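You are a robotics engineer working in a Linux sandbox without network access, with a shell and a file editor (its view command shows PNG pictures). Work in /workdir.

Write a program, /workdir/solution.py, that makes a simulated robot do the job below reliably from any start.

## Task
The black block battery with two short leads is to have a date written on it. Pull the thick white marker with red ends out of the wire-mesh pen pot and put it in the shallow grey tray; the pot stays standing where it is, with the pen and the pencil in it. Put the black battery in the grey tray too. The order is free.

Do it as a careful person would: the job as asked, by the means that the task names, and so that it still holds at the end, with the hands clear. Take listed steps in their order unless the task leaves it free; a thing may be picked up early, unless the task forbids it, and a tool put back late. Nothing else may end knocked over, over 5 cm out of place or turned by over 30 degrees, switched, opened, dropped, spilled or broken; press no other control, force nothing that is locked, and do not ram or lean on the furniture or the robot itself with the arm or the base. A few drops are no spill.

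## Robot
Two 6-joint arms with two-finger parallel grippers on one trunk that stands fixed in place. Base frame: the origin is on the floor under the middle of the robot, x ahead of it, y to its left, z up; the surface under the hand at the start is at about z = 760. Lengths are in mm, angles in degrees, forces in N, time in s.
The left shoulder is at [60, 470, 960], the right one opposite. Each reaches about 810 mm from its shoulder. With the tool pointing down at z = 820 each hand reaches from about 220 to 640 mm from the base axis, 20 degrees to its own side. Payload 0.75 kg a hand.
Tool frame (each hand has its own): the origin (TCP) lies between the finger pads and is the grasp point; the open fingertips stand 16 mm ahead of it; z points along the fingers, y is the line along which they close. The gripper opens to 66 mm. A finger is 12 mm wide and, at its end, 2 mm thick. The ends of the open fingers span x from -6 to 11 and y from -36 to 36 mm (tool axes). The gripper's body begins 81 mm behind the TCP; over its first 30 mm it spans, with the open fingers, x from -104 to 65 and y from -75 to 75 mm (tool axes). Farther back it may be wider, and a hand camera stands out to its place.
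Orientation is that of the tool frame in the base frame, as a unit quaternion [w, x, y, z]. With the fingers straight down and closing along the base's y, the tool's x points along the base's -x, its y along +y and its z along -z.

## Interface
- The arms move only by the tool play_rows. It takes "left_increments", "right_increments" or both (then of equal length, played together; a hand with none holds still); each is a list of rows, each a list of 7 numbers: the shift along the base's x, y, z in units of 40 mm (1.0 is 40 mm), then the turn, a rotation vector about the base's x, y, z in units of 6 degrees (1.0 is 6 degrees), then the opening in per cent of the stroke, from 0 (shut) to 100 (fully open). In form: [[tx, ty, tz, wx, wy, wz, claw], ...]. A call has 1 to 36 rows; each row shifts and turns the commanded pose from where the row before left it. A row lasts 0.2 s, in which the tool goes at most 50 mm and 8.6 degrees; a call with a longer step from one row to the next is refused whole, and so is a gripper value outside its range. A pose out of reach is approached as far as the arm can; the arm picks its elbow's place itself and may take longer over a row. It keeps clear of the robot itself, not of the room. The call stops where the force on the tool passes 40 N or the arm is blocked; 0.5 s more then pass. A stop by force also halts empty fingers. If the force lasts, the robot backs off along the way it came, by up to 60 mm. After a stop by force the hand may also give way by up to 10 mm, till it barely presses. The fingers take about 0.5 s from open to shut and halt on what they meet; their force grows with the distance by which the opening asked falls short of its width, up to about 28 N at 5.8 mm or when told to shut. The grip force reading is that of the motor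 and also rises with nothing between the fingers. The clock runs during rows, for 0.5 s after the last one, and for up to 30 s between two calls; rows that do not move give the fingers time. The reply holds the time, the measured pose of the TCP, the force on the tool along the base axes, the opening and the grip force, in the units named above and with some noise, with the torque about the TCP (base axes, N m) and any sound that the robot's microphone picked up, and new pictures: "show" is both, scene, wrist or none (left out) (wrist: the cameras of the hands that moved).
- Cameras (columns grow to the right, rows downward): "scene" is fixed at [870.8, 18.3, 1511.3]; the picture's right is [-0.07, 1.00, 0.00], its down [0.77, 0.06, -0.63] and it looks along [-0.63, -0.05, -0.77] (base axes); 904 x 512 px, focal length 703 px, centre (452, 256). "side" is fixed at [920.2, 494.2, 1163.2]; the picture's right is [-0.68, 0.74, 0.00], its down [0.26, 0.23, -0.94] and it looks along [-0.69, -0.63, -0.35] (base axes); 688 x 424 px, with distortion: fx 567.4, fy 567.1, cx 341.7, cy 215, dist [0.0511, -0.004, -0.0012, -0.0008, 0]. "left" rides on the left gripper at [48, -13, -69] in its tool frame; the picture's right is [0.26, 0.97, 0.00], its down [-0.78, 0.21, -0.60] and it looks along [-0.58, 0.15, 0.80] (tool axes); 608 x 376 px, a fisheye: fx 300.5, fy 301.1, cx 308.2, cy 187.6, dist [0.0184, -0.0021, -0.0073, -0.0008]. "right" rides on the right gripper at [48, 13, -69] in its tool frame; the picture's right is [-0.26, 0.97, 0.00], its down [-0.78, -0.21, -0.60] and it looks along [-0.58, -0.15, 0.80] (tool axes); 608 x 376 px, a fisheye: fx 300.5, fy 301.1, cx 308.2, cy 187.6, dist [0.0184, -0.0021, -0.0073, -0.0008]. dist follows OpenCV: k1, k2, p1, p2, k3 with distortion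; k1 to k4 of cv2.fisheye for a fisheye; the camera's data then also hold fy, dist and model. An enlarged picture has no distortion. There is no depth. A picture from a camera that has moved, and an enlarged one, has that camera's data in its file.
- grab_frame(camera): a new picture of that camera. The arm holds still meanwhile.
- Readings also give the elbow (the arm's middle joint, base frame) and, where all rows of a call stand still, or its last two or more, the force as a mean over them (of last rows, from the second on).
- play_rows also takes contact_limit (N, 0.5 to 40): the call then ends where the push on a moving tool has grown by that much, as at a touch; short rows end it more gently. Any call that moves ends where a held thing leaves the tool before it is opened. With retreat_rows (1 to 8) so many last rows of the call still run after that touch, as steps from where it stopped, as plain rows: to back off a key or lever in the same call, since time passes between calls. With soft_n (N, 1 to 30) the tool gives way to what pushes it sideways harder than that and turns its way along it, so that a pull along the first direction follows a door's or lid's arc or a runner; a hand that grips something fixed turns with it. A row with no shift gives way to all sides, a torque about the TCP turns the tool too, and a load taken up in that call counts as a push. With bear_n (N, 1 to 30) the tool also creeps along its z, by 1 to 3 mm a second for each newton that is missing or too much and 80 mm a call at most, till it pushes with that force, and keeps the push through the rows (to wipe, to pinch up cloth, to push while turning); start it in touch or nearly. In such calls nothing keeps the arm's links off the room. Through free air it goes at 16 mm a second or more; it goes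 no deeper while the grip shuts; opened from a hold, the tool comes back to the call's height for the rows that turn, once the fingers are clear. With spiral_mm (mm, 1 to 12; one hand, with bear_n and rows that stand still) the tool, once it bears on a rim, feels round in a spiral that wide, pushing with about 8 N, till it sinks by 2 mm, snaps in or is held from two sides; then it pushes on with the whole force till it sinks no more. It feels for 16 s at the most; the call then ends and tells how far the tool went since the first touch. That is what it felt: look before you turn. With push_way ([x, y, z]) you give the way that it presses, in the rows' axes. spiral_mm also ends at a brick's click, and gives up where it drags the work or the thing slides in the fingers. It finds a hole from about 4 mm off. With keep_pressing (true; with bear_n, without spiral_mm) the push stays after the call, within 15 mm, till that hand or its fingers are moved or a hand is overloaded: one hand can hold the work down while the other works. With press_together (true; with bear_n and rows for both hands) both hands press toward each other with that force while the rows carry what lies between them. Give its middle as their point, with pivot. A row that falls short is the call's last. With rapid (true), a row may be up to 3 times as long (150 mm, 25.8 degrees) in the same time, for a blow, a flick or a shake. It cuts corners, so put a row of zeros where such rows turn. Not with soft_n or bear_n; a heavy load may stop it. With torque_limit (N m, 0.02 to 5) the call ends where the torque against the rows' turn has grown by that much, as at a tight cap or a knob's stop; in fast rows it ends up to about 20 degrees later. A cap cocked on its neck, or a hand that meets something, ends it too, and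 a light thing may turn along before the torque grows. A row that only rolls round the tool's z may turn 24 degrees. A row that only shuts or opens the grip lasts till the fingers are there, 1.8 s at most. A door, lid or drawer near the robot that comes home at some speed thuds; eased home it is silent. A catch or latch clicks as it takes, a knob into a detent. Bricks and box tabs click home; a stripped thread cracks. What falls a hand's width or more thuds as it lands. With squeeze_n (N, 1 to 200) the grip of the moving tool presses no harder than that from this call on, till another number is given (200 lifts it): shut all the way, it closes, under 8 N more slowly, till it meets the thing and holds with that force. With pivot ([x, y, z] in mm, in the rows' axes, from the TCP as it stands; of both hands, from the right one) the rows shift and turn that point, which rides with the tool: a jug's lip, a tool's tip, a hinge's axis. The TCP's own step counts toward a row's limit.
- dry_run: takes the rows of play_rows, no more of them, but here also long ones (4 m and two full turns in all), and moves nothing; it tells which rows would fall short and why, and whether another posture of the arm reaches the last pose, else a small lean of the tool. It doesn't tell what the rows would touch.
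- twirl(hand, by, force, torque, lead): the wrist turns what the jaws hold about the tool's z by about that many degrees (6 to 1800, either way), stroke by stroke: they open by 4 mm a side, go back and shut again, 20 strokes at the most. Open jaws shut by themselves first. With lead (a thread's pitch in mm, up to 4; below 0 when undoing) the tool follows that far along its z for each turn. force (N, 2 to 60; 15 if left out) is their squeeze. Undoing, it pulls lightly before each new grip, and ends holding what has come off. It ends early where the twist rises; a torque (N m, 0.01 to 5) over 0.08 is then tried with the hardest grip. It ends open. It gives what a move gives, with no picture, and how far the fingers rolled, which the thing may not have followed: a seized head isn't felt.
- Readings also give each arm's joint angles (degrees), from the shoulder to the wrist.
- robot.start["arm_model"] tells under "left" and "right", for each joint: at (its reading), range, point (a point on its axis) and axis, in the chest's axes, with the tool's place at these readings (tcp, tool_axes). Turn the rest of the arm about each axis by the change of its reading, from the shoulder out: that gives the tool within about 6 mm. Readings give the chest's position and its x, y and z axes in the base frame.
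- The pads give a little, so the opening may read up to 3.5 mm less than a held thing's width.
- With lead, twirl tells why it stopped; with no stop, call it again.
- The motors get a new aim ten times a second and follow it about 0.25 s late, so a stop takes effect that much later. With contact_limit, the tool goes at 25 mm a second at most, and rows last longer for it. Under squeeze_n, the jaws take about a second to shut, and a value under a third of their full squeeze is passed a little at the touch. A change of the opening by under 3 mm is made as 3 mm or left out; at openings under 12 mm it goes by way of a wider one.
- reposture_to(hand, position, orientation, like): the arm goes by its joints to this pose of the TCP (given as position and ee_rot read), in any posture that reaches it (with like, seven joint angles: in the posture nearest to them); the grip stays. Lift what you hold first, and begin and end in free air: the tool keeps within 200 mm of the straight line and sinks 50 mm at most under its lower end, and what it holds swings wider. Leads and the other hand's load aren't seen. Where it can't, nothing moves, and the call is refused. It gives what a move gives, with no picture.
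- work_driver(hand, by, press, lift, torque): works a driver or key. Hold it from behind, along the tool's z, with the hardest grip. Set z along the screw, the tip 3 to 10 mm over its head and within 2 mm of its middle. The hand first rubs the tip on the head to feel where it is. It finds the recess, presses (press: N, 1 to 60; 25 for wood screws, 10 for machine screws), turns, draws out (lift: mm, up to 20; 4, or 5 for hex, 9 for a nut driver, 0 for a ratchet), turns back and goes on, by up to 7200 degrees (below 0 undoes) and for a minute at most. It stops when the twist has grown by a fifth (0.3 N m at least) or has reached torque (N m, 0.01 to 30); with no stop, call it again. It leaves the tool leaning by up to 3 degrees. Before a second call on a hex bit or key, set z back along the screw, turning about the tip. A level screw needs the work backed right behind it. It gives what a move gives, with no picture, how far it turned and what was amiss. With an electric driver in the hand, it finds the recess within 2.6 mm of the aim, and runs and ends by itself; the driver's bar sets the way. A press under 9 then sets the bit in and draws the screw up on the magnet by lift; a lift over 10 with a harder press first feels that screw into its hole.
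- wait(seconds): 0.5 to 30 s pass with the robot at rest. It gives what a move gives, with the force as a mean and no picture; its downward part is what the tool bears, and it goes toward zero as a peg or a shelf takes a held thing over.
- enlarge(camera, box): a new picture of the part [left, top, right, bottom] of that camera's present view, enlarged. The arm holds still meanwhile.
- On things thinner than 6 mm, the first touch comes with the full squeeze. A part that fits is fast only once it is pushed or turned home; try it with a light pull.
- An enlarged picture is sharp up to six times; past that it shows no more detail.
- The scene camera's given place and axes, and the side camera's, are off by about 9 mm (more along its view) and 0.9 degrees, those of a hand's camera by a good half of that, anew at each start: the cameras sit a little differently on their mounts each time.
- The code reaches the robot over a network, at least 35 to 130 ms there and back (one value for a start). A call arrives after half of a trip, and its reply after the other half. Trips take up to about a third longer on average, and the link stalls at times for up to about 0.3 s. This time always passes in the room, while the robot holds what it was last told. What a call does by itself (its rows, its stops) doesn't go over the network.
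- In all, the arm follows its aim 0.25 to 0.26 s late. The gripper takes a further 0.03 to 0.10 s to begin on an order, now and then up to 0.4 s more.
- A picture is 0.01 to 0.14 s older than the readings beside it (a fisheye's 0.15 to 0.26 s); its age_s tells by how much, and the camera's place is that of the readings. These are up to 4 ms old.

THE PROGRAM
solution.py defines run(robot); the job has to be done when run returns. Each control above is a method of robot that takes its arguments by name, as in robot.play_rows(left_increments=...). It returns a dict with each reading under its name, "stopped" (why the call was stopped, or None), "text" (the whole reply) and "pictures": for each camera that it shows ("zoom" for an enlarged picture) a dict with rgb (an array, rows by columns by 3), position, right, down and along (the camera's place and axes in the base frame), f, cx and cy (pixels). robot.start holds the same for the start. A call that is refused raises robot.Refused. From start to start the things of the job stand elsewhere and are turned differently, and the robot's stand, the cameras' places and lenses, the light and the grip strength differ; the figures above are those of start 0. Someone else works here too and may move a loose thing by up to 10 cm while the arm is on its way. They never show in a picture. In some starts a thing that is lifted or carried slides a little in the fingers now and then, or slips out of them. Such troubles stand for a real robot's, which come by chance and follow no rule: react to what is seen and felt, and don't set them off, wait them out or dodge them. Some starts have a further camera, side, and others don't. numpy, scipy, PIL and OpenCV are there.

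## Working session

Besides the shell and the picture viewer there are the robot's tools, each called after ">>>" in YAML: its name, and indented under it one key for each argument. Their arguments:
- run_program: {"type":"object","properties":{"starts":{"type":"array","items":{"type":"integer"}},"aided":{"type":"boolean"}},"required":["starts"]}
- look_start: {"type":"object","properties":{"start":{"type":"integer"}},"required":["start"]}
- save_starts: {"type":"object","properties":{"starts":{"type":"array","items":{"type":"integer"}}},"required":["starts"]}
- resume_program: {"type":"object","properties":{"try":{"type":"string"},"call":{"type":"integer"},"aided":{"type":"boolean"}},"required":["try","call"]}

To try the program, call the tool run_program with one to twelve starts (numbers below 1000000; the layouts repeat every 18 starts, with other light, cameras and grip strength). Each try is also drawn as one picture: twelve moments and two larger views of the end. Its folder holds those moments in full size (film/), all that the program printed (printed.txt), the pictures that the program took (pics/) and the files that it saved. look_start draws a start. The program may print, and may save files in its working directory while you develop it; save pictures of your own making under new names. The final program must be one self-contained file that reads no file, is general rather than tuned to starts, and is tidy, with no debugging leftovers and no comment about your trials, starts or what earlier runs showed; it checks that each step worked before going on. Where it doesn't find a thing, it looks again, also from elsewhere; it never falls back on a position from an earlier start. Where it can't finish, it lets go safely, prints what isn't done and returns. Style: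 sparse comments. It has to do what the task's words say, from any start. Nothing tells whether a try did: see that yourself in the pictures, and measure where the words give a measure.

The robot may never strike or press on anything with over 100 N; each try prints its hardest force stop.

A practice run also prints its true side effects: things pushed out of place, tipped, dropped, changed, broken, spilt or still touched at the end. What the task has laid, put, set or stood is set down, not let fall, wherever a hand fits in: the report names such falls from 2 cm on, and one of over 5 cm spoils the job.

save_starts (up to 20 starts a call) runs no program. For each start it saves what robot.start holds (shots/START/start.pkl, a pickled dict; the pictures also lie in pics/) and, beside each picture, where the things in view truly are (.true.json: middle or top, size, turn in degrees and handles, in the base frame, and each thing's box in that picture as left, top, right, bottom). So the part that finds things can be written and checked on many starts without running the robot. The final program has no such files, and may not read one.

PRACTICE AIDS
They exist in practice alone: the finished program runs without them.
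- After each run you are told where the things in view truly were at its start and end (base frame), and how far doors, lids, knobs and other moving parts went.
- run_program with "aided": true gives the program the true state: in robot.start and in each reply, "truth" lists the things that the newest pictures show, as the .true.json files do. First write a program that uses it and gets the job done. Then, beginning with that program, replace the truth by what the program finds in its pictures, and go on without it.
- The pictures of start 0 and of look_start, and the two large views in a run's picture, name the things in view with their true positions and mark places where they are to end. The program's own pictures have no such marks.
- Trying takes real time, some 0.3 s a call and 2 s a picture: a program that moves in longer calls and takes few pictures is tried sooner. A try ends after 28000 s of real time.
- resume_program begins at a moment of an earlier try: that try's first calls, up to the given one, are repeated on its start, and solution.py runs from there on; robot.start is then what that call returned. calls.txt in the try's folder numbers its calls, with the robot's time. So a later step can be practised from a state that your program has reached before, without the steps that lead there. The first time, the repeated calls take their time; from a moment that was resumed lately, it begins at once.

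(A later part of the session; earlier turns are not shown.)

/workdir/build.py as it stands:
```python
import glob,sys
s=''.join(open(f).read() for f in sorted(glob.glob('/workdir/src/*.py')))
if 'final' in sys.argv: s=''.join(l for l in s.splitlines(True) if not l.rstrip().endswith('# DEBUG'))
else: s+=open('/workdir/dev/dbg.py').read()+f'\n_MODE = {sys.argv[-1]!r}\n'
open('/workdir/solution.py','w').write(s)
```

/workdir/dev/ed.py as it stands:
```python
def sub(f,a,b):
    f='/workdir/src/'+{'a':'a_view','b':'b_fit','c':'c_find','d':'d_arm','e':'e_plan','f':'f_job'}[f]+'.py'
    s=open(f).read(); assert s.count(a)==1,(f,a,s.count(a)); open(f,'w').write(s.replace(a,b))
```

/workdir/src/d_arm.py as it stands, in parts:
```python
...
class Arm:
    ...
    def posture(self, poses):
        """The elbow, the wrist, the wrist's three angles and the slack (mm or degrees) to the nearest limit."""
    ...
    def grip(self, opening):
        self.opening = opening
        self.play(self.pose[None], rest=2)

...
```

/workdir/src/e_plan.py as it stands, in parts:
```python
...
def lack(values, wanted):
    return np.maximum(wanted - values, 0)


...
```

```bash
cd /workdir && cat src/c_find.py
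```

```text
@dataclass(frozen=True, eq=False)
class Kind:
    """A thing's size (x is its long axis), and the convex parts that stand out in a View's channels by these contrasts."""
    name: str
    size: tuple
    parts: list
    contrasts: dict
    sure: float


BATTERY = Kind("battery", (42, 20.5, 20), [block(42, 20.5, 20)], {"dark": 0.12}, 0.72)
MARKER = Kind("marker", (135, 17, 17), [], {"red": 0.15, "red_light": 0.08}, 0.5)
TRAY = Kind("tray", (200, 150, 25), [block(200, 150, 25, 12)], {"dark": 0.06}, 0.56)
POT = Kind("pot", (80, 80, 98), [cylinder(39.5, -49, 49)], {"dark": 0.05}, 0.55)
PEN = Kind("pen", (142, 11, 11), [], {}, 0.5)
PENCIL = Kind("pencil", (172, 8, 8), [], {}, 0.5)
CAP, PLUG = (9, -20.5, -66.5), (8.35, 60, 67.5)  # the marker's red ends: radius, inner and outer rim
TRAY_FLOOR = (97, 72)
FLOOR = TABLE + 4
POT_RIM = TABLE + POT.size[2]
POT_INSIDE = 37.5


@dataclass(frozen=True, eq=False)
class Thing:
    kind: Kind
    pose: np.ndarray
    score: float = 0.0

    @property
    def centre(self):
        return self.pose[:3, 3]

    @property
    def axis(self):
        return self.pose[:3, 0]

    @property
    def upright(self):
        return abs(self.axis[2]) > 0.6

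    def moved(self, shift, swing=(0, 0, 0)):
        axes = Rotation.from_rotvec(swing, degrees=True).as_matrix() @ self.pose[:3, :3]
        return replace(self, pose=pose(self.centre + shift, axes))

    def scored(self, factor):
        return replace(self, score=float(self.score * factor))

    def corners(self, change):
        moved = self.moved(change[:3], change[3:])
        return [apply(moved.pose, part) for part in self.kind.parts]

    def fitted(self, view, reach, spread=(20, 20, 0.1, 0.1, 0.1, 15), least_seen=1.0):
        thing = self
        for (channel, contrast), span in zip(self.kind.contrasts.items(), (reach, 0)):
            change, support = fit(view, getattr(view, channel), thing.corners, spread, span, contrast, least_seen)
            thing = replace(thing.moved(change[:3], change[3:]), score=support)
        return thing

    def area(self, view, grow=0):
        corners = np.concatenate(self.kind.parts)
        corners = corners + (corners - corners.mean(0)) * 2 * grow / np.ptp(corners, axis=0)
        return view.area(apply(self.pose, corners)) & view.free


def mean(values):
    return values.mean() if values.size else 0.0


def best(things):
    return max(things, key=lambda thing: thing.score, default=None)


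def apart(a, b):
    return norm((a - b)[..., :2], axis=-1)


def standing(kind, spot, yaw=0.0):
    return Thing(kind, pose([spot[0], spot[1], TABLE + kind.size[2] / 2], turn(UP, yaw)))


def plug_of(marker):
    return marker.centre + 63.5 * marker.axis


def levelled(thing):
    """The thing turned the least bit that puts one of its faces flat."""
    normals = np.concatenate([thing.pose[:3, :3].T, -thing.pose[:3, :3].T])
    top = normals[normals[:, 2].argmax()]
    return thing.moved(0, unit(np.cross(top, UP)) * np.degrees(np.arccos(min(top[2], 1))))


CELL = 4
PLAN = grid(range(-100, 900, CELL), range(-1250, 1250, CELL), [0]).reshape(1000 // CELL, -1, 3)
STENCIL = grid(*[range(-140, 141, CELL)] * 2, [0]).reshape(280 // CELL + 1, -1, 3)


def from_above(view, image, z):
    pixels = view.project(PLAN + z * UP).clip(-9, 9999).astype(np.float32)
    return cv2.remap(np.float32(image & view.free), pixels, None, cv2.INTER_LINEAR)


def share(plan, stencil):
    return cv2.filter2D(plan, -1, np.float32(stencil / stencil.sum()), borderType=cv2.BORDER_CONSTANT)


def peaks(score, least, count=3):
    cells = np.argwhere((score == ndimage.maximum_filter(score, 21)) & (score > least))
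    return sorted(map(tuple, cells), key=lambda cell: -score[cell])[:count]


def blobs(mask):
    mask = ndimage.binary_opening(mask, np.ones((3, 3)))
    _, _, stats, middles = cv2.connectedComponentsWithStats(mask.astype(np.uint8))
    return zip(middles[1:], stats[1:, cv2.CC_STAT_AREA])


def spots(view, mask, smallest, largest):
    """Places just over the table, within an arm's reach, of the mask's blobs of this many square millimetres."""
    for middle, area in blobs(mask & view.free):
        spot = view.at_height(middle, TABLE + 10)
        near = spot[0] > -100 and np.hypot(spot[0] - 60, abs(spot[1]) - 470) < 850
        if near and smallest < area / view.scale(spot) ** 2 < largest:
            yield spot


def from_all_sides(judge, thing, step, yaws):
    """A shadow or a gleam can draw an outline aside, so a middling fit is begun anew round about."""
    if not 0.15 < thing.score < 0.85:
        return thing
    return best([thing, *(judge(thing.moved(step * heading(way), yaw * UP)) for way in range(0, 360, 60) for yaw in yaws)])


def tray_grey(view):
    return (view.bluish > 0.05) & (view.bluish < 0.3) & (view.level > 0.3) & (view.level < 1.05)


def judged_tray(view, tray, reach=20, **how):
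    tray = tray.fitted(view, reach, **how)
    return tray.scored(min(1.0, 2 * mean(tray_grey(view)[tray.area(view, -10)])))


def find_tray(view):
    def judged(guess, reach=20):
        tray = judged_tray(view, guess, reach, spread=(20, 20, 8, 0.5, 0.5, 15))
        return levelled(tray.moved(view.at_height(view.project(tray.centre), guess.centre[2]) - tray.centre))

    grey = from_above(view, tray_grey(view), TABLE + 12)
    yaws, scores = np.arange(0.0, 180, 10), []
    for yaw in yaws:
        beyond = (np.abs(STENCIL @ turn(UP, yaw))[..., :2] - (100, 75)).max(-1)
        scores.append(share(grey, beyond < 0) - 0.7 * share(grey, (beyond > 10) & (beyond < 25)))
    yaw = yaws[np.argmax(scores, 0)]
    tray = best(judged(standing(TRAY, PLAN[cell], yaw[cell] + turned))
                for cell in peaks(np.max(scores, 0), 0.2, 2) for turned in (0, 45, 90, 135))
    return tray and from_all_sides(partial(judged, reach=6), from_all_sides(judged, tray, 28, (0, 90)), 6, (0,))


def judged_pot(view, pot, reach=12):
    pot = pot.fitted(view, reach)
    upper, level = pot.moved(25 * UP).area(view), view.level[pot.area(view, -4)]
    sticks = sum(min(1.0, (colour[upper] > 0.15).sum() / view.scale(pot.centre) ** 2 / 60)
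                 for colour in (view.yellow, view.blue))
    return pot.scored((0.3 + 0.35 * sticks) * min(1.0, 1.5 * mean((level > 0.2) & (level < 0.85))))


def find_pots(view):
    soft = cv2.GaussianBlur(view.level, (0, 0), 1.5)
    grey, bare = (soft > 0.2) & (soft < 0.8) & ~((view.bluish > 0.08) & tray_grey(view)), soft > 0.8
    radius = norm(STENCIL, axis=-1)
    score = sum(share(from_above(view, grey, TABLE + z), radius < 36) for z in (5, 45, 90)) / 3
    score += 0.7 * share(from_above(view, bare, TABLE + 10), (radius > 46) & (radius < 58))
    for colour in (view.yellow, view.blue):
        score += 0.15 * np.minimum(1, 40 * share(from_above(view, colour > 0.15, TABLE + 100), radius < 48))
    return [judged_pot(view, standing(POT, PLAN[cell] + step * unit(PLAN[cell] - view.eye * (1, 1, 0))))
            for cell in peaks(score, 0.7) for step in (-18, 0, 18)]


def judged_battery(view, battery, reach=5, **how):
    battery = battery.fitted(view, reach, **how)
    black = (view.level < 0.5) & (np.ptp(view.tone, axis=2) < 0.3 * view.level + 0.04)
    body, around = battery.area(view, -2), battery.area(view, 12) & ~battery.area(view, 3)
    alone = mean(view.level[around] > 1.6 * mean(view.level[body]) + 0.05)
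    lead = min(1.0, (view.red[around | body] > 0.25).sum() / view.scale(battery.centre) ** 2 / 6)
    return battery.scored(min(1.0, mean(black[body]) / 0.85) ** 2 * np.clip((alone - 0.4) / 0.35, 0, 1)
                          * (0.9 + 0.1 * lead))


def battery_about(view, guess, reach=5, **how):
    battery = judged_battery(view, guess, reach, **how)
    return from_all_sides(partial(judged_battery, view, reach=4, **how), battery, 6, (-10, 10))


def battery_at(view, spot, **how):
    guesses = [standing(BATTERY, spot, yaw) for yaw in np.arange(0.0, 180, 15)]
    return battery_about(view, min(guesses, key=lambda guess: mean(view.level[guess.area(view)])), **how)


def find_batteries(view, **how):
    found = []
    for limit in (0.25, 0.45):
        for spot in spots(view, view.level < limit, 400, 2200):
            if not any(other.score > 0.6 and apart(other.centre, spot) < 15 for other in found):
                found.append(battery_at(view, spot, **how))
    return found


def stick(kind, foot, way, score=0.0):
    across = unit(np.cross(UP, way + 1e-3 * AHEAD))
    up = unit(np.cross(way, across))
    return Thing(kind, pose(foot + kind.size[0] / 2 * way, np.stack([way, np.cross(up, way), up], 1)), score)


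def colour_along(view, colour, feet, ways, *stretches):
    """How strongly a colour shows at each set of distances along the lines from these feet."""
    colour = cv2.GaussianBlur(colour, (0, 0), 3 * view.scale(feet.mean(0)))
    return [np.mean([view.sample(colour, feet + step * ways) for step in steps], 0) for steps in stretches]


def likeliest_marker(view, feet, ways, odds):
    """Of the markers that run from these feet along these ways, the one whose red ends the picture shows best."""
    along = ((view.eye - feet) * ways).sum(1, keepdims=True)
    near = feet + 7 * (along < 131) * unit(view.eye - feet - along * ways)
    red = (view.red - view.yellow.clip(0)).clip(0, 0.6)
    cap, plug, rest = colour_along(view, red, near, ways, range(5, 45, 9), (131,), (-14, 60, 85, 112, 147))
    plug[~view.shows(view.project(near + 131 * ways))] = 0.1
    pick = np.argmax(odds * np.sqrt((cap + 0.05) * (plug + 1e-3)) * (1 - rest))
    return stick(MARKER, feet[pick], ways[pick])


def tinted(view, tint, marker, start, end, unseen=1.0):
    """How well a stretch of the marker's near side has a tint, from 0 to 1; a gleam may cover some of it."""
    side = unit(np.cross(marker.axis, view.eye - marker.centre))
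    flank = grid(np.linspace(start, end, 6), (-4, 0, 4), [7.5]) @ [marker.axis, side, np.cross(side, marker.axis)]
    pixels = view.project(marker.centre + flank)
    pixels = pixels[view.shows(pixels)].round().astype(int)
    return min(1.0, tint[pixels[:, 1], pixels[:, 0]].mean() / 0.75) if len(pixels) else unseen


def red_end(eye, radius, inner, outer):
    """Its outline as it shows from a place in the marker's frame; the barrel hides the far side of the inner rim."""
    facing, half = bearing_of(eye[1:]), np.degrees(np.arccos(min(radius / norm(eye[1:]), 1)))
    first = heading(facing + np.linspace(half, -half, 13)) * radius + inner * UP
    second = heading(facing + np.linspace(-half, half - 360 * (eye[0] / outer > 1), 13)) * radius + outer * UP
    return np.vstack([first, second, first[0]])[::int(np.sign(outer)), [2, 0, 1]]


def fitted_ends(view, marker, ends, *args, **how):
    eye = apply(inv(marker.pose), view.eye[None])[0]
    shown = replace(marker, kind=replace(MARKER, parts=[red_end(eye, *end) for end in ends]))
    return replace(shown.fitted(view, *args, **how), kind=MARKER)


def judged_plug(view, marker, reach, spread=(12, 12, 12, 0.1, 0.1, 0.1)):
    marker = fitted_ends(view, marker, [PLUG], reach, spread, 0.7)
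    return marker.scored(tinted(view, view.red > 0.25, marker, 62, 66, 0))


def judged_marker(view, marker, reach=5, **how):
    marker = fitted_ends(view, marker, [CAP, PLUG], reach, **how)
    red = (view.red > 0.25) & (view.yellow < 0.2)
    white = (view.level > 0.4) & (np.ptp(view.tone, axis=2) < 0.25 * view.level)
    return marker.scored(np.prod([tinted(view, tint, marker, *stretch)
                                  for tint, stretch in ((red, (-60, -26)), (white, (-10, 52)), (red, (62, 66)))]))


def stands_in(pot, kind):
    """The feet and ways of a stick that stands free on the pot's floor, or leans on its rim."""
    room = POT_INSIDE - kind.size[1] / 2
    places = grid(*[range(-34, 35, 4)] * 2, [0])
    places = places[norm(places, axis=1) <= room]
    rests = room * heading(np.arange(0, 360, 10)) + (POT_RIM - FLOOR) * UP
    ways = np.concatenate([np.tile(UP, (len(places), 1)), unit(rests[:, None] - places).reshape(-1, 3)])
    return np.tile(places, (len(rests) + 1, 1)) + [*pot.centre[:2], FLOOR], ways


def marker_in_pot(view, pot):
    feet, ways = stands_in(pot, MARKER)
    guess = likeliest_marker(view, feet, ways, np.where(ways[:, 2] == 1, 1.15, 1))
    judged = partial(judged_plug, view, reach=4, spread=(4, 4, 2, 0.1, 0.1, 0.1))
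    marker = from_all_sides(judged, judged(guess), 5, (0,))
    return marker.scored(0.6 + 0.4 * tinted(view, view.red > 0.12, marker, -55, -26))


def pens_in_pot(view, pot):
    """The pen and the pencil; a stretch that another stick may hide counts a little."""
    sticks = np.max([view.blue, view.yellow, view.red], 0) > 0.15
    for kind, colour, start, end in ((PEN, view.blue, 47, 134), (PENCIL, view.yellow, 12, 146)):
        feet, ways = stands_in(pot, kind)
        middle, ends, beyond = colour_along(view, np.maximum(colour > 0.15, 0.2 * sticks), feet, ways,
                                            np.linspace(start, end, 12), (start + 5, end - 5), (start - 5, end + 5))
        score = (middle + ends - beyond) / 1.5
        yield stick(kind, feet[score.argmax()], ways[score.argmax()], score.max())


def lying_marker(view, cap, yaws=range(0, 360, 3), **how):
    """A marker with its cap about here; one end may lie up on something."""
    yaw, slope, rise, back = grid(yaws, (0, -0.17, 0.17), (0, -12, 12), (16, 23, 30)).T
    ways, sight = unit(heading(yaw) + slope[:, None] * UP), cap - view.eye
    feet = cap + (rise - 108 * np.minimum(slope, 0))[:, None] * sight / sight[2] - back[:, None] * ways
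    guess = likeliest_marker(view, feet, ways, 0.85 ** (slope != 0) * 0.93 ** (rise != 0))
    return judged_marker(view, guess, **{"spread": (10, 10, 4, 3, 3, 6), **how})


def find_lying_markers(view, **how):
    return [lying_marker(view, cap, **how) for cap in spots(view, view.red > 0.25, 180, 1300)]


def find_plugs(view, marker):
    """The marker shifted so that its plug lies on one of the red blobs."""
    plug = plug_of(marker)
    found = []
    for middle, area in blobs((view.red > 0.25) & view.free):
        ray = view.ray(middle)
        spot = view.eye + ray * ((plug - view.eye) @ ray)
        if norm(spot - plug) < 130 and 50 < area / view.scale(spot) ** 2 < 700:
            found.append(judged_plug(view, marker.moved(spot - plug), 6))
    return found
```

```bash
cd /workdir && python build.py && cd dev && cat lib.py | head -30; OMP_NUM_THREADS=1 python pl.py $(seq 0 17) 2>&1 | cut -c1-220
```

```text
import sys,glob,types,pickle,os
os.chdir('/workdir');sys.path.insert(0,'/workdir')
_src=''.join(open(f).read() for f in sorted(glob.glob('/workdir/src/*.py')))
_src+=open('/workdir/dev/dbg.py').read()
if not os.path.exists('/workdir/dev/_all.py') or open('/workdir/dev/_all.py').read()!=_src: open('/workdir/dev/_all.py','w').write(_src)
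from dev._all import *
import dev._all as S
from builtins import print
S.debug=print
from dev.v0 import grid as grid_
from dev.v0 import load,truth,STARTS,lay
def draw(v,corners,col=(0,255,0),im=None,k=1):
    if im is None: im=cv2.resize((255*(v.picture['rgb'][...,::-1]/255)**.75).astype(np.uint8),None,fx=k,fy=k,interpolation=cv2.INTER_CUBIC)
    m,_=outline(v,corners,120)
    for p in (v.project(m@corners)+.5)*k-.5:
        if np.all(np.abs(p)<1e4): cv2.circle(im,(int(round(p[0])),int(round(p[1]))),1,col,-1)
    return im
--- 0
plan right cost 0 46 relay [ 496. -197.  779.] z [ 0.  0. -1.] y [0.22 0.97 0.  ]
      battery gaps [240. 225.  30.  77.] sl 70.0 ->  battery(318,14,770 yaw25 el0 s0.00) in -82.0 sl 34.0 gaps [ 64.  31.  51.  67.  97. 116.] 1.1s
plan left cost 0 9 tray [320.  15. 779.] z [ 0.  0. -1.] y [-0.41  0.91  0.  ]
      battery gaps [64. 31. 51. 67.] sl 61.0 ->  battery(464,195,774 yaw92 el0 s0.00) in 26.0 sl 46.0 gaps [203.  26. 140. 156. 204. 193.] 1.1s
plan left cost 25 50 tray [470. -29. 884.] z [ 0.32 -0.87 -0.37] y [0.94 0.34 0.  ]
      marker gaps [192.  71. 115.  27.  26.   8.] sl 31.0 ->  marker(442,144,776 yaw180 el4 s0.00) in 29.0 sl 48.0 gaps [ 69.  16. 104.  20. 161. 169.] 3.7s
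--- 1
plan right cost 2 51 relay [ 455. -179.  780.] z [ 0.04 -0.13 -0.99] y [-0.96 -0.29  0.  ]
      battery gaps [189. 181.  48.  89.] sl 80.0 ->  battery(368,16,770 yaw-170 el0 s0.00) in -131.0 sl 30.0 gaps [ 57.  62.  56.  89.  91. 118.] 1.2s
plan left cost 6 15 tray [368.  16. 781.] z [ 0.27  0.05 -0.96] y [-0.17  0.99  0.  ]
      battery gaps [92. 59. 26. 60.] sl 57.0 ->  battery(470,186,774 yaw174 el0 s0.00) in 26.0 sl 50.0 gaps [195.  25.  83.  98. 143. 146.] 1.2s
plan left cost 24 53 tray [521.  20. 881.] z [ 0.28 -0.78 -0.56] y [0.94 0.34 0.  ]
      marker gaps [247.  76. 101.  27.  25.   7.] sl 33.0 ->  marker(427,221,776 yaw75 el4 s0.00) in 29.0 sl 77.0 gaps [187.  13. 143.  18. 191. 198.] 4.7s
--- 2
plan right cost 7 27 tray [ 393. -203.  782.] z [ 0.38 -0.15 -0.91] y [0.36 0.93 0.  ]
      battery gaps [106. 144.  58. 101.] sl 52.0 ->  battery(357,86,774 yaw-96 el0 s0.00) in 33.0 sl 30.0 gaps [ 91.  11.  42.  57. 101. 106.] 2.1s
plan left cost 26 45 tray [470. -28. 880.] z [ 0.31 -0.84 -0.44] y [-0.94 -0.34  0.  ]
      marker gaps [193.  34.  49.  26.  25.   9.] sl 26.0 ->  marker(412,117,776 yaw82 el4 s0.00) in 29.0 sl 59.0 gaps [161.  15.  74.  30. 123. 129.] 3.0s
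--- 3
plan right cost 0 45 relay [ 478. -224.  779.] z [ 0.  0. -1.] y [-0.24  0.97  0.  ]
      battery gaps [222. 211.  55. 104.] sl 86.0 ->  battery(318,14,770 yaw22 el0 s0.00) in -111.0 sl 34.0 gaps [ 64.  35.  46.  62.  99. 111.] 0.9s
plan left cost 0 9 tray [320.  15. 779.] z [ 0.  0. -1.] y [-0.37  0.93  0.  ]
      battery gaps [64. 31. 46. 62.] sl 61.0 ->  battery(399,128,774 yaw66 el0 s0.00) in 27.0 sl 61.0 gaps [139.  29.  88. 105. 146. 145.] 1.1s
plan left cost 31 54 tray [471. -28. 884.] z [ 0.17 -0.95 -0.28] y [0.98 0.17 0.  ]
      marker gaps [202.  53.  73.  32.  22.   7.] sl 38.0 ->  marker(392,183,775 yaw165 el4 s0.00) in 28.0 sl 34.0 gaps [ 30.  18. 167.  20. 221. 215.] 4.0s
--- 4
plan right cost 49 73 tray [ 454. -182.  786.] z [ 0.23  0.49 -0.84] y [-0.78  0.61  0.14]
      battery gaps [178. 199.   9.  52.] sl 20.0 ->  battery(345,129,775 yaw-106 el-2 s0.00) in 26.0 sl 23.0 gaps [ 82.   9.  45.  78. 118. 118.] 2.5s
plan left cost 31 53 tray [421. -78. 884.] z [ 0.17 -0.95 -0.28] y [0.98 0.17 0.  ]
      marker gaps [154.  65. 105.  32.  22.   7.] sl 29.0 ->  marker(396,166,775 yaw-22 el4 s0.00) in 27.0 sl 42.0 gaps [156.  17. 122.  22. 187. 172.] 4.5s
--- 5
plan right cost 58 67 tray [ 450. -180.  786.] z [ 0.22  0.5  -0.84] y [-0.8   0.58  0.14]
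      battery gaps [174. 147.  10.  50.] sl 21.0 ->  battery(292,114,775 yaw-89 el-4 s0.00) in 25.0 sl 42.0 gaps [ 45.  23.  48.  84. 120. 122.] 0.5s
plan left cost 31 54 tray [421. -78. 884.] z [ 0.17 -0.95 -0.28] y [0.98 0.17 0.  ]
      marker gaps [154.  52. 117.  32.  22.   7.] sl 29.0 ->  marker(328,62,775 yaw0 el4 s0.00) in 29.0 sl 39.0 gaps [ 94.  19.  45.  21. 110. 101.] 5.0s
--- 6
plan right cost 12 59 relay [ 436. -140.  781.] z [ 0.17  0.21 -0.96] y [-0.78  0.63  0.  ]
      battery gaps [166. 185.  19.  66.] sl 42.0 ->  battery(318,80,770 yaw-122 el0 s0.00) in -81.0 sl 32.0 gaps [ 48.  26.  56.  82. 102. 124.] 0.8s
plan left cost 7 17 tray [319.  81. 780.] z [ 0.07  0.12 -0.99] y [-0.85  0.52  0.  ]
      battery gaps [54. 23. 54. 79.] sl 49.0 ->  battery(422,204,774 yaw-144 el0 s0.00) in 26.0 sl 71.0 gaps [161.  27.  85. 101. 150. 146.] 1.5s
plan left cost 28 60 tray [471.  19. 881.] z [ 0.26 -0.72 -0.64] y [0.94 0.34 0.  ]
      marker gaps [206.  87. 121.  25.  24.   7.] sl 25.0 ->  marker(367,202,776 yaw112 el4 s0.00) in 26.0 sl 24.0 gaps [ 66.   8. 119.  19. 169. 174.] 4.6s
--- 7
plan right cost 0 45 relay [ 492. -171.  779.] z [ 0.  0. -1.] y [0.09 1.   0.  ]
      battery gaps [239. 225. 102. 151.] sl 59.0 ->  battery(318,2,770 yaw152 el0 s0.00) in -152.0 sl 47.0 gaps [64. 79. 43. 88. 47. 85.] 1.0s
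plan left cost 0 10 tray [320.   1. 779.] z [ 0.  0. -1.] y [0.46 0.89 0.  ]
      battery gaps [64. 73. 43. 88.] sl 48.0 ->  battery(464,223,774 yaw-95 el0 s0.00) in 27.0 sl 56.0 gaps [202.  28.  67.  83. 130. 118.] 1.3s
plan left cost 26 54 tray [470.  70. 884.] z [ 0.32 -0.87 -0.37] y [0.94 0.34 0.  ]
      marker gaps [192.  62.  75.  26.  25.   8.] sl 32.0 ->  marker(432,177,776 yaw172 el4 s0.00) in 29.0 sl 33.0 gaps [ 58.  15.  71.  18. 124. 115.] 3.9s
--- 8
plan right cost 48 75 tray [ 381. -146.  786.] z [ 0.6   0.25 -0.76] y [-0.52  0.84 -0.14]
      battery gaps [ 74. 150.  28.  72.] sl 18.0 ->  battery(417,111,775 yaw-140 el-2 s0.00) in 26.0 sl 17.0 gaps [104.   9.  92. 108. 150. 153.] 1.7s
plan left cost 32 57 tray [471. -78. 879.] z [ 0.16 -0.93 -0.34] y [-0.98 -0.17  0.  ]
      marker gaps [202.  24.  40.  31.  21.   8.] sl 45.0 ->  marker(410,184,775 yaw142 el4 s0.00) in 29.0 sl 18.0 gaps [101.  17. 196.  23. 250. 244.] 4.2s
--- 9
plan left cost 19 27 tray [665. 462. 787.] z [ 0.27  0.04 -0.96] y [0.95 0.13 0.28]
      battery gaps [260. 293. 120. 166.] sl 34.0 ->  battery(291,802,774 yaw-172 el-0 s0.00) in 27.0 sl 39.0 gaps [142.  24.  96. 111. 169. 155.] 0.4s
plan left cost 25 49 tray [495. 666. 884.] z [ 0.87 -0.32 -0.37] y [0.34 0.94 0.  ]
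      marker gaps [169.  76. 130.  24.  28.   8.] sl 32.0 ->  marker(248,754,776 yaw-75 el4 s0.00) in 28.0 sl 30.0 gaps [ 46.  15. 121.  21. 180. 188.] 4.2s
--- 10
plan right cost 2 50 relay [ 440. -141.  780.] z [-0.    0.14 -0.99] y [-1.   -0.03  0.  ]
      battery gaps [179. 155.  29.  71.] sl 77.0 ->  battery(368,16,770 yaw-126 el0 s0.00) in -127.0 sl 36.0 gaps [105.  78.  45.  81.  77. 106.] 1.4s
plan left cost 2 14 tray [369.  18. 779.] z [ 0.  0. -1.] y [-0.81  0.58  0.  ]
      battery gaps [111.  72.  36.  72.] sl 37.0 ->  battery(414,193,774 yaw152 el0 s0.00) in 26.0 sl 77.0 gaps [160.  27.  75.  91. 142. 135.] 1.1s
plan left cost 24 53 tray [521.  20. 881.] z [ 0.28 -0.78 -0.56] y [0.94 0.34 0.  ]
      marker gaps [247.  76. 113.  27.  25.   7.] sl 33.0 ->  marker(469,191,776 yaw68 el4 s0.00) in 26.0 sl 80.0 gaps [240.  11. 102.  20. 151. 156.] 5.1s
--- 11
plan right cost 2 50 relay [ 472. -124.  780.] z [ 0.08  0.11 -0.99] y [-0.81  0.59  0.  ]
      battery gaps [208. 140.  31.  79.] sl 73.0 ->  battery(268,-32,770 yaw-28 el0 s0.00) in -142.0 sl 69.0 gaps [41. 72. 43. 80. 65. 98.] 1.4s
plan left cost 0 14 tray [266. -31. 779.] z [ 0.  0. -1.] y [-0.48 -0.88  0.  ]
      battery gaps [29. 63. 50. 89.] sl 31.0 ->  battery(350,180,774 yaw77 el0 s0.00) in 26.0 sl 67.0 gaps [ 87.  26.  52.  74. 110. 123.] 1.2s
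plan left cost 24 64 tray [421.  21. 885.] z [ 0.3  -0.83 -0.47] y [0.94 0.34 0.  ]
      marker gaps [152.  72.  93.  27.  26.   9.] sl 30.0 ->  marker(371,128,776 yaw7 el4 s0.00) in 20.0 sl 36.0 gaps [130.   9.  26.  20.  87.  72.] 4.9s
--- 12
plan right cost 10 55 relay [ 471. -136.  783.] z [ 0.01  0.14 -0.99] y [0.07 0.99 0.14]
      battery gaps [218. 178.  30.  77.] sl 73.0 ->  battery(318,-16,770 yaw-34 el0 s0.00) in -136.0 sl 70.0 gaps [60. 68. 44. 87. 53. 90.] 1.2s
plan left cost 2 12 tray [319. -17. 780.] z [ 0.12 -0.08 -0.99] y [0.56 0.83 0.  ]
      battery gaps [56. 53. 31. 74.] sl 58.0 ->  battery(434,165,774 yaw3 el-0 s0.00) in 26.0 sl 70.0 gaps [173.  27.  51.  67. 115. 111.] 1.3s
plan left cost 26 55 tray [470.  22. 880.] z [ 0.31 -0.84 -0.44] y [-0.94 -0.34  0.  ]
      marker gaps [193.  46.  35.  26.  25.   9.] sl 36.0 ->  marker(387,195,776 yaw82 el4 s0.00) in 29.0 sl 52.0 gaps [136.  15. 111.  18. 159. 166.] 5.3s
--- 13
plan right cost 18 36 tray [ 470. -143.  782.] z [ 0.17  0.37 -0.91] y [-0.91  0.42  0.  ]
      battery gaps [193. 160.  14.  52.] sl 36.0 ->  battery(329,88,774 yaw-145 el0 s0.00) in 27.0 sl 36.0 gaps [ 47.  12.  49.  67. 105. 115.] 3.4s
plan left cost 34 65 tray [421. -27. 879.] z [ 0.16 -0.93 -0.34] y [-0.98 -0.17  0.  ]
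      marker gaps [155.  22.  30.  32.  22.   7.] sl 34.0 ->  marker(346,149,775 yaw135 el4 s0.00) in 24.0 sl 14.0 gaps [ 47.  15. 109.  24. 161. 159.] 5.0s
--- 14
plan right cost 37 64 tray [ 389. -190.  783.] z [ 0.53  0.1  -0.84] y [ 0.39 -0.91  0.14]
      battery gaps [ 38. 148.  13.  52.] sl 17.0 ->  battery(428,77,774 yaw-142 el0 s0.00) in 27.0 sl 22.0 gaps [ 84.   8.  41.  55. 106.  99.] 2.1s
plan left cost 35 58 tray [421. -77. 883.] z [ 0.16 -0.93 -0.34] y [-0.98 -0.17  0.  ]
      marker gaps [157.  24.  28.  32.  21.  11.] sl 37.0 ->  marker(428,150,775 yaw135 el4 s0.00) in 29.0 sl 26.0 gaps [125.  15. 162.  22. 214. 204.] 3.9s
--- 15
plan right cost 13 60 relay [ 337. -179.  780.] z [-0.07  0.27 -0.96] y [0.97 0.26 0.  ]
      battery gaps [ 81. 198.  18.  60.] sl 47.0 ->  battery(268,-4,770 yaw-165 el-0 s0.00) in -164.0 sl 35.0 gaps [ 43.  46.  50.  76.  98. 119.] 2.1s
plan left cost 2 11 tray [272.  -3. 780.] z [-0.13 -0.04 -0.99] y [-0.26  0.97  0.  ]
      battery gaps [30. 65. 60. 78.] sl 61.0 ->  battery(391,141,774 yaw-143 el-0 s0.00) in 26.0 sl 87.0 gaps [148.  27. 137. 151. 200. 188.] 1.3s
plan left cost 32 64 tray [421. -77. 879.] z [ 0.16 -0.93 -0.34] y [-0.98 -0.17  0.  ]
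      marker gaps [155.  24.  53.  32.  22.   7.] sl 36.0 ->  marker(408,194,775 yaw142 el4 s0.00) in 26.0 sl 17.0 gaps [100.  15. 208.  20. 261. 252.] 5.1s
--- 16
plan right cost 2 48 relay [ 420. -162.  780.] z [ 0.14  0.01 -0.99] y [-0.1   0.99  0.  ]
      battery gaps [156. 178.  82. 130.] sl 63.0 ->  battery(368,16,770 yaw-129 el-0 s0.00) in -89.0 sl 36.0 gaps [106.  45.  48.  80.  79. 108.] 1.2s
plan left cost 2 14 tray [370.  18. 779.] z [ 0.  0. -1.] y [-0.78  0.63  0.  ]
      battery gaps [114.  40.  38.  75.] sl 37.0 ->  battery(405,166,774 yaw141 el-0 s0.00) in 26.0 sl 80.0 gaps [154.  27.  44.  62. 107. 112.] 1.4s
plan left cost 26 56 tray [520.  20. 884.] z [ 0.32 -0.87 -0.37] y [0.94 0.34 0.  ]
      marker gaps [237.  75.  89.  26.  25.   8.] sl 43.0 ->  marker(388,219,776 yaw37 el4 s0.00) in 25.0 sl 97.0 gaps [155.  14. 157.  19. 219. 214.] 5.7s
--- 17
plan left cost 42 51 tray [ 377. -116.  789.] z [ 0.38 -0.44 -0.82] y [0.92 0.28 0.28]
      battery gaps [ 82. 100.  12.  46.] sl 31.0 ->  battery(472,191,774 yaw-13 el-0 s0.00) in 25.0 sl 48.0 gaps [162.  24. 116. 131. 176. 174.] 1.8s
plan left cost 26 49 tray [470. -30. 884.] z [ 0.32 -0.87 -0.37] y [0.94 0.34 0.  ]
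      marker gaps [192.  61. 121.  26.  25.   8.] sl 32.0 ->  marker(410,173,776 yaw-105 el4 s0.00) in 26.0 sl 66.0 gaps [128.  14.  46.  23.  93. 115.] 4.2s
```

```bash
cd /workdir/dev && cat > e_.py <<'EOF'
from ed import sub
sub('e','''    cost += 0.04 * np.maximum(np.abs(angles.T - arm.posture(grip.pose)[2]).max(1) - 60, 0)
''','''    cost += 0.03 * lack(150, np.abs(angles.T - arm.posture(grip.pose)[2]).max(1))
''')
sub('f','ROUNDS = 12','ROUNDS = 16')
EOF
python e_.py && cd .. && python build.py slip && cd dev && OMP_NUM_THREADS=1 python pl.py 1 8 10 11 13 15 2>&1 | grep -v ^plan | cut -c1-220
```

```text
--- 1
      battery gaps [190. 221.  77. 121.] sl 56.0 ->  battery(368,16,770 yaw-126 el0 s0.00) in -138.0 sl 36.0 gaps [105.  72.  45.  81.  77. 106.] 1.2s
      battery gaps [111.  64.  36.  72.] sl 37.0 ->  battery(432,248,774 yaw174 el0 s0.00) in 26.0 sl 73.0 gaps [181.  28. 144. 159. 205. 206.] 1.1s
      marker gaps [237.  61. 135.  27.  26.   8.] sl 43.0 ->  marker(475,213,776 yaw-105 el4 s0.00) in 29.0 sl 53.0 gaps [192.  16.  29.  18.  76.  97.] 4.9s
--- 8
      battery gaps [ 74. 150.  28.  72.] sl 18.0 ->  battery(417,111,775 yaw-140 el-2 s0.00) in 26.0 sl 17.0 gaps [104.   9.  92. 108. 150. 153.] 1.9s
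      marker gaps [202.  65.  92.  31.  21.   7.] sl 41.0 ->  marker(401,176,775 yaw158 el4 s0.00) in 26.0 sl 23.0 gaps [ 43.  14. 201.  22. 255. 249.] 4.6s
--- 10
      battery gaps [178. 155.  45.  87.] sl 38.0 ->  battery(368,16,770 yaw54 el-0 s0.00) in -127.0 sl 36.0 gaps [105.  78.  45.  81.  77. 106.] 1.3s
      battery gaps [111.  72.  36.  72.] sl 37.0 ->  battery(484,215,774 yaw-28 el-0 s0.00) in 26.0 sl 84.0 gaps [230.  27. 104. 119. 167. 151.] 1.1s
      marker gaps [237.  61.  96.  27.  26.   8.] sl 43.0 ->  marker(429,217,776 yaw-112 el4 s0.00) in 26.0 sl 82.0 gaps [137.  14.  70.  20. 130. 136.] 5.0s
--- 11
      battery gaps [208. 140.  31.  79.] sl 73.0 ->  battery(268,-32,770 yaw-28 el0 s0.00) in -142.0 sl 69.0 gaps [41. 72. 43. 80. 65. 98.] 1.5s
      battery gaps [29. 63. 50. 89.] sl 31.0 ->  battery(350,180,774 yaw77 el0 s0.00) in 26.0 sl 67.0 gaps [ 87.  26.  52.  74. 110. 123.] 1.1s
      marker gaps [152.  72.  93.  27.  26.   9.] sl 30.0 ->  marker(371,128,776 yaw7 el4 s0.00) in 20.0 sl 36.0 gaps [130.   9.  26.  20.  87.  72.] 4.7s
--- 13
      battery gaps [193. 160.  14.  52.] sl 36.0 ->  battery(329,88,774 yaw-145 el0 s0.00) in 27.0 sl 36.0 gaps [ 47.  12.  49.  67. 105. 115.] 3.0s
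      marker gaps [155.  22.  30.  32.  22.   7.] sl 34.0 ->  marker(346,149,775 yaw135 el4 s0.00) in 24.0 sl 14.0 gaps [ 47.  15. 109.  24. 161. 159.] 4.6s
--- 15
      battery gaps [ 88. 212.  27.  72.] sl 62.0 ->  battery(409,139,774 yaw45 el-0 s0.00) in 38.0 sl 13.0 gaps [ 81.   9.  79.  99. 141. 141.] 1.8s
      marker gaps [155.  24.  48.  32.  22.   7.] sl 36.0 ->  marker(408,194,775 yaw142 el4 s0.00) in 26.0 sl 17.0 gaps [100.  15. 208.  12. 261. 252.] 4.9s
```

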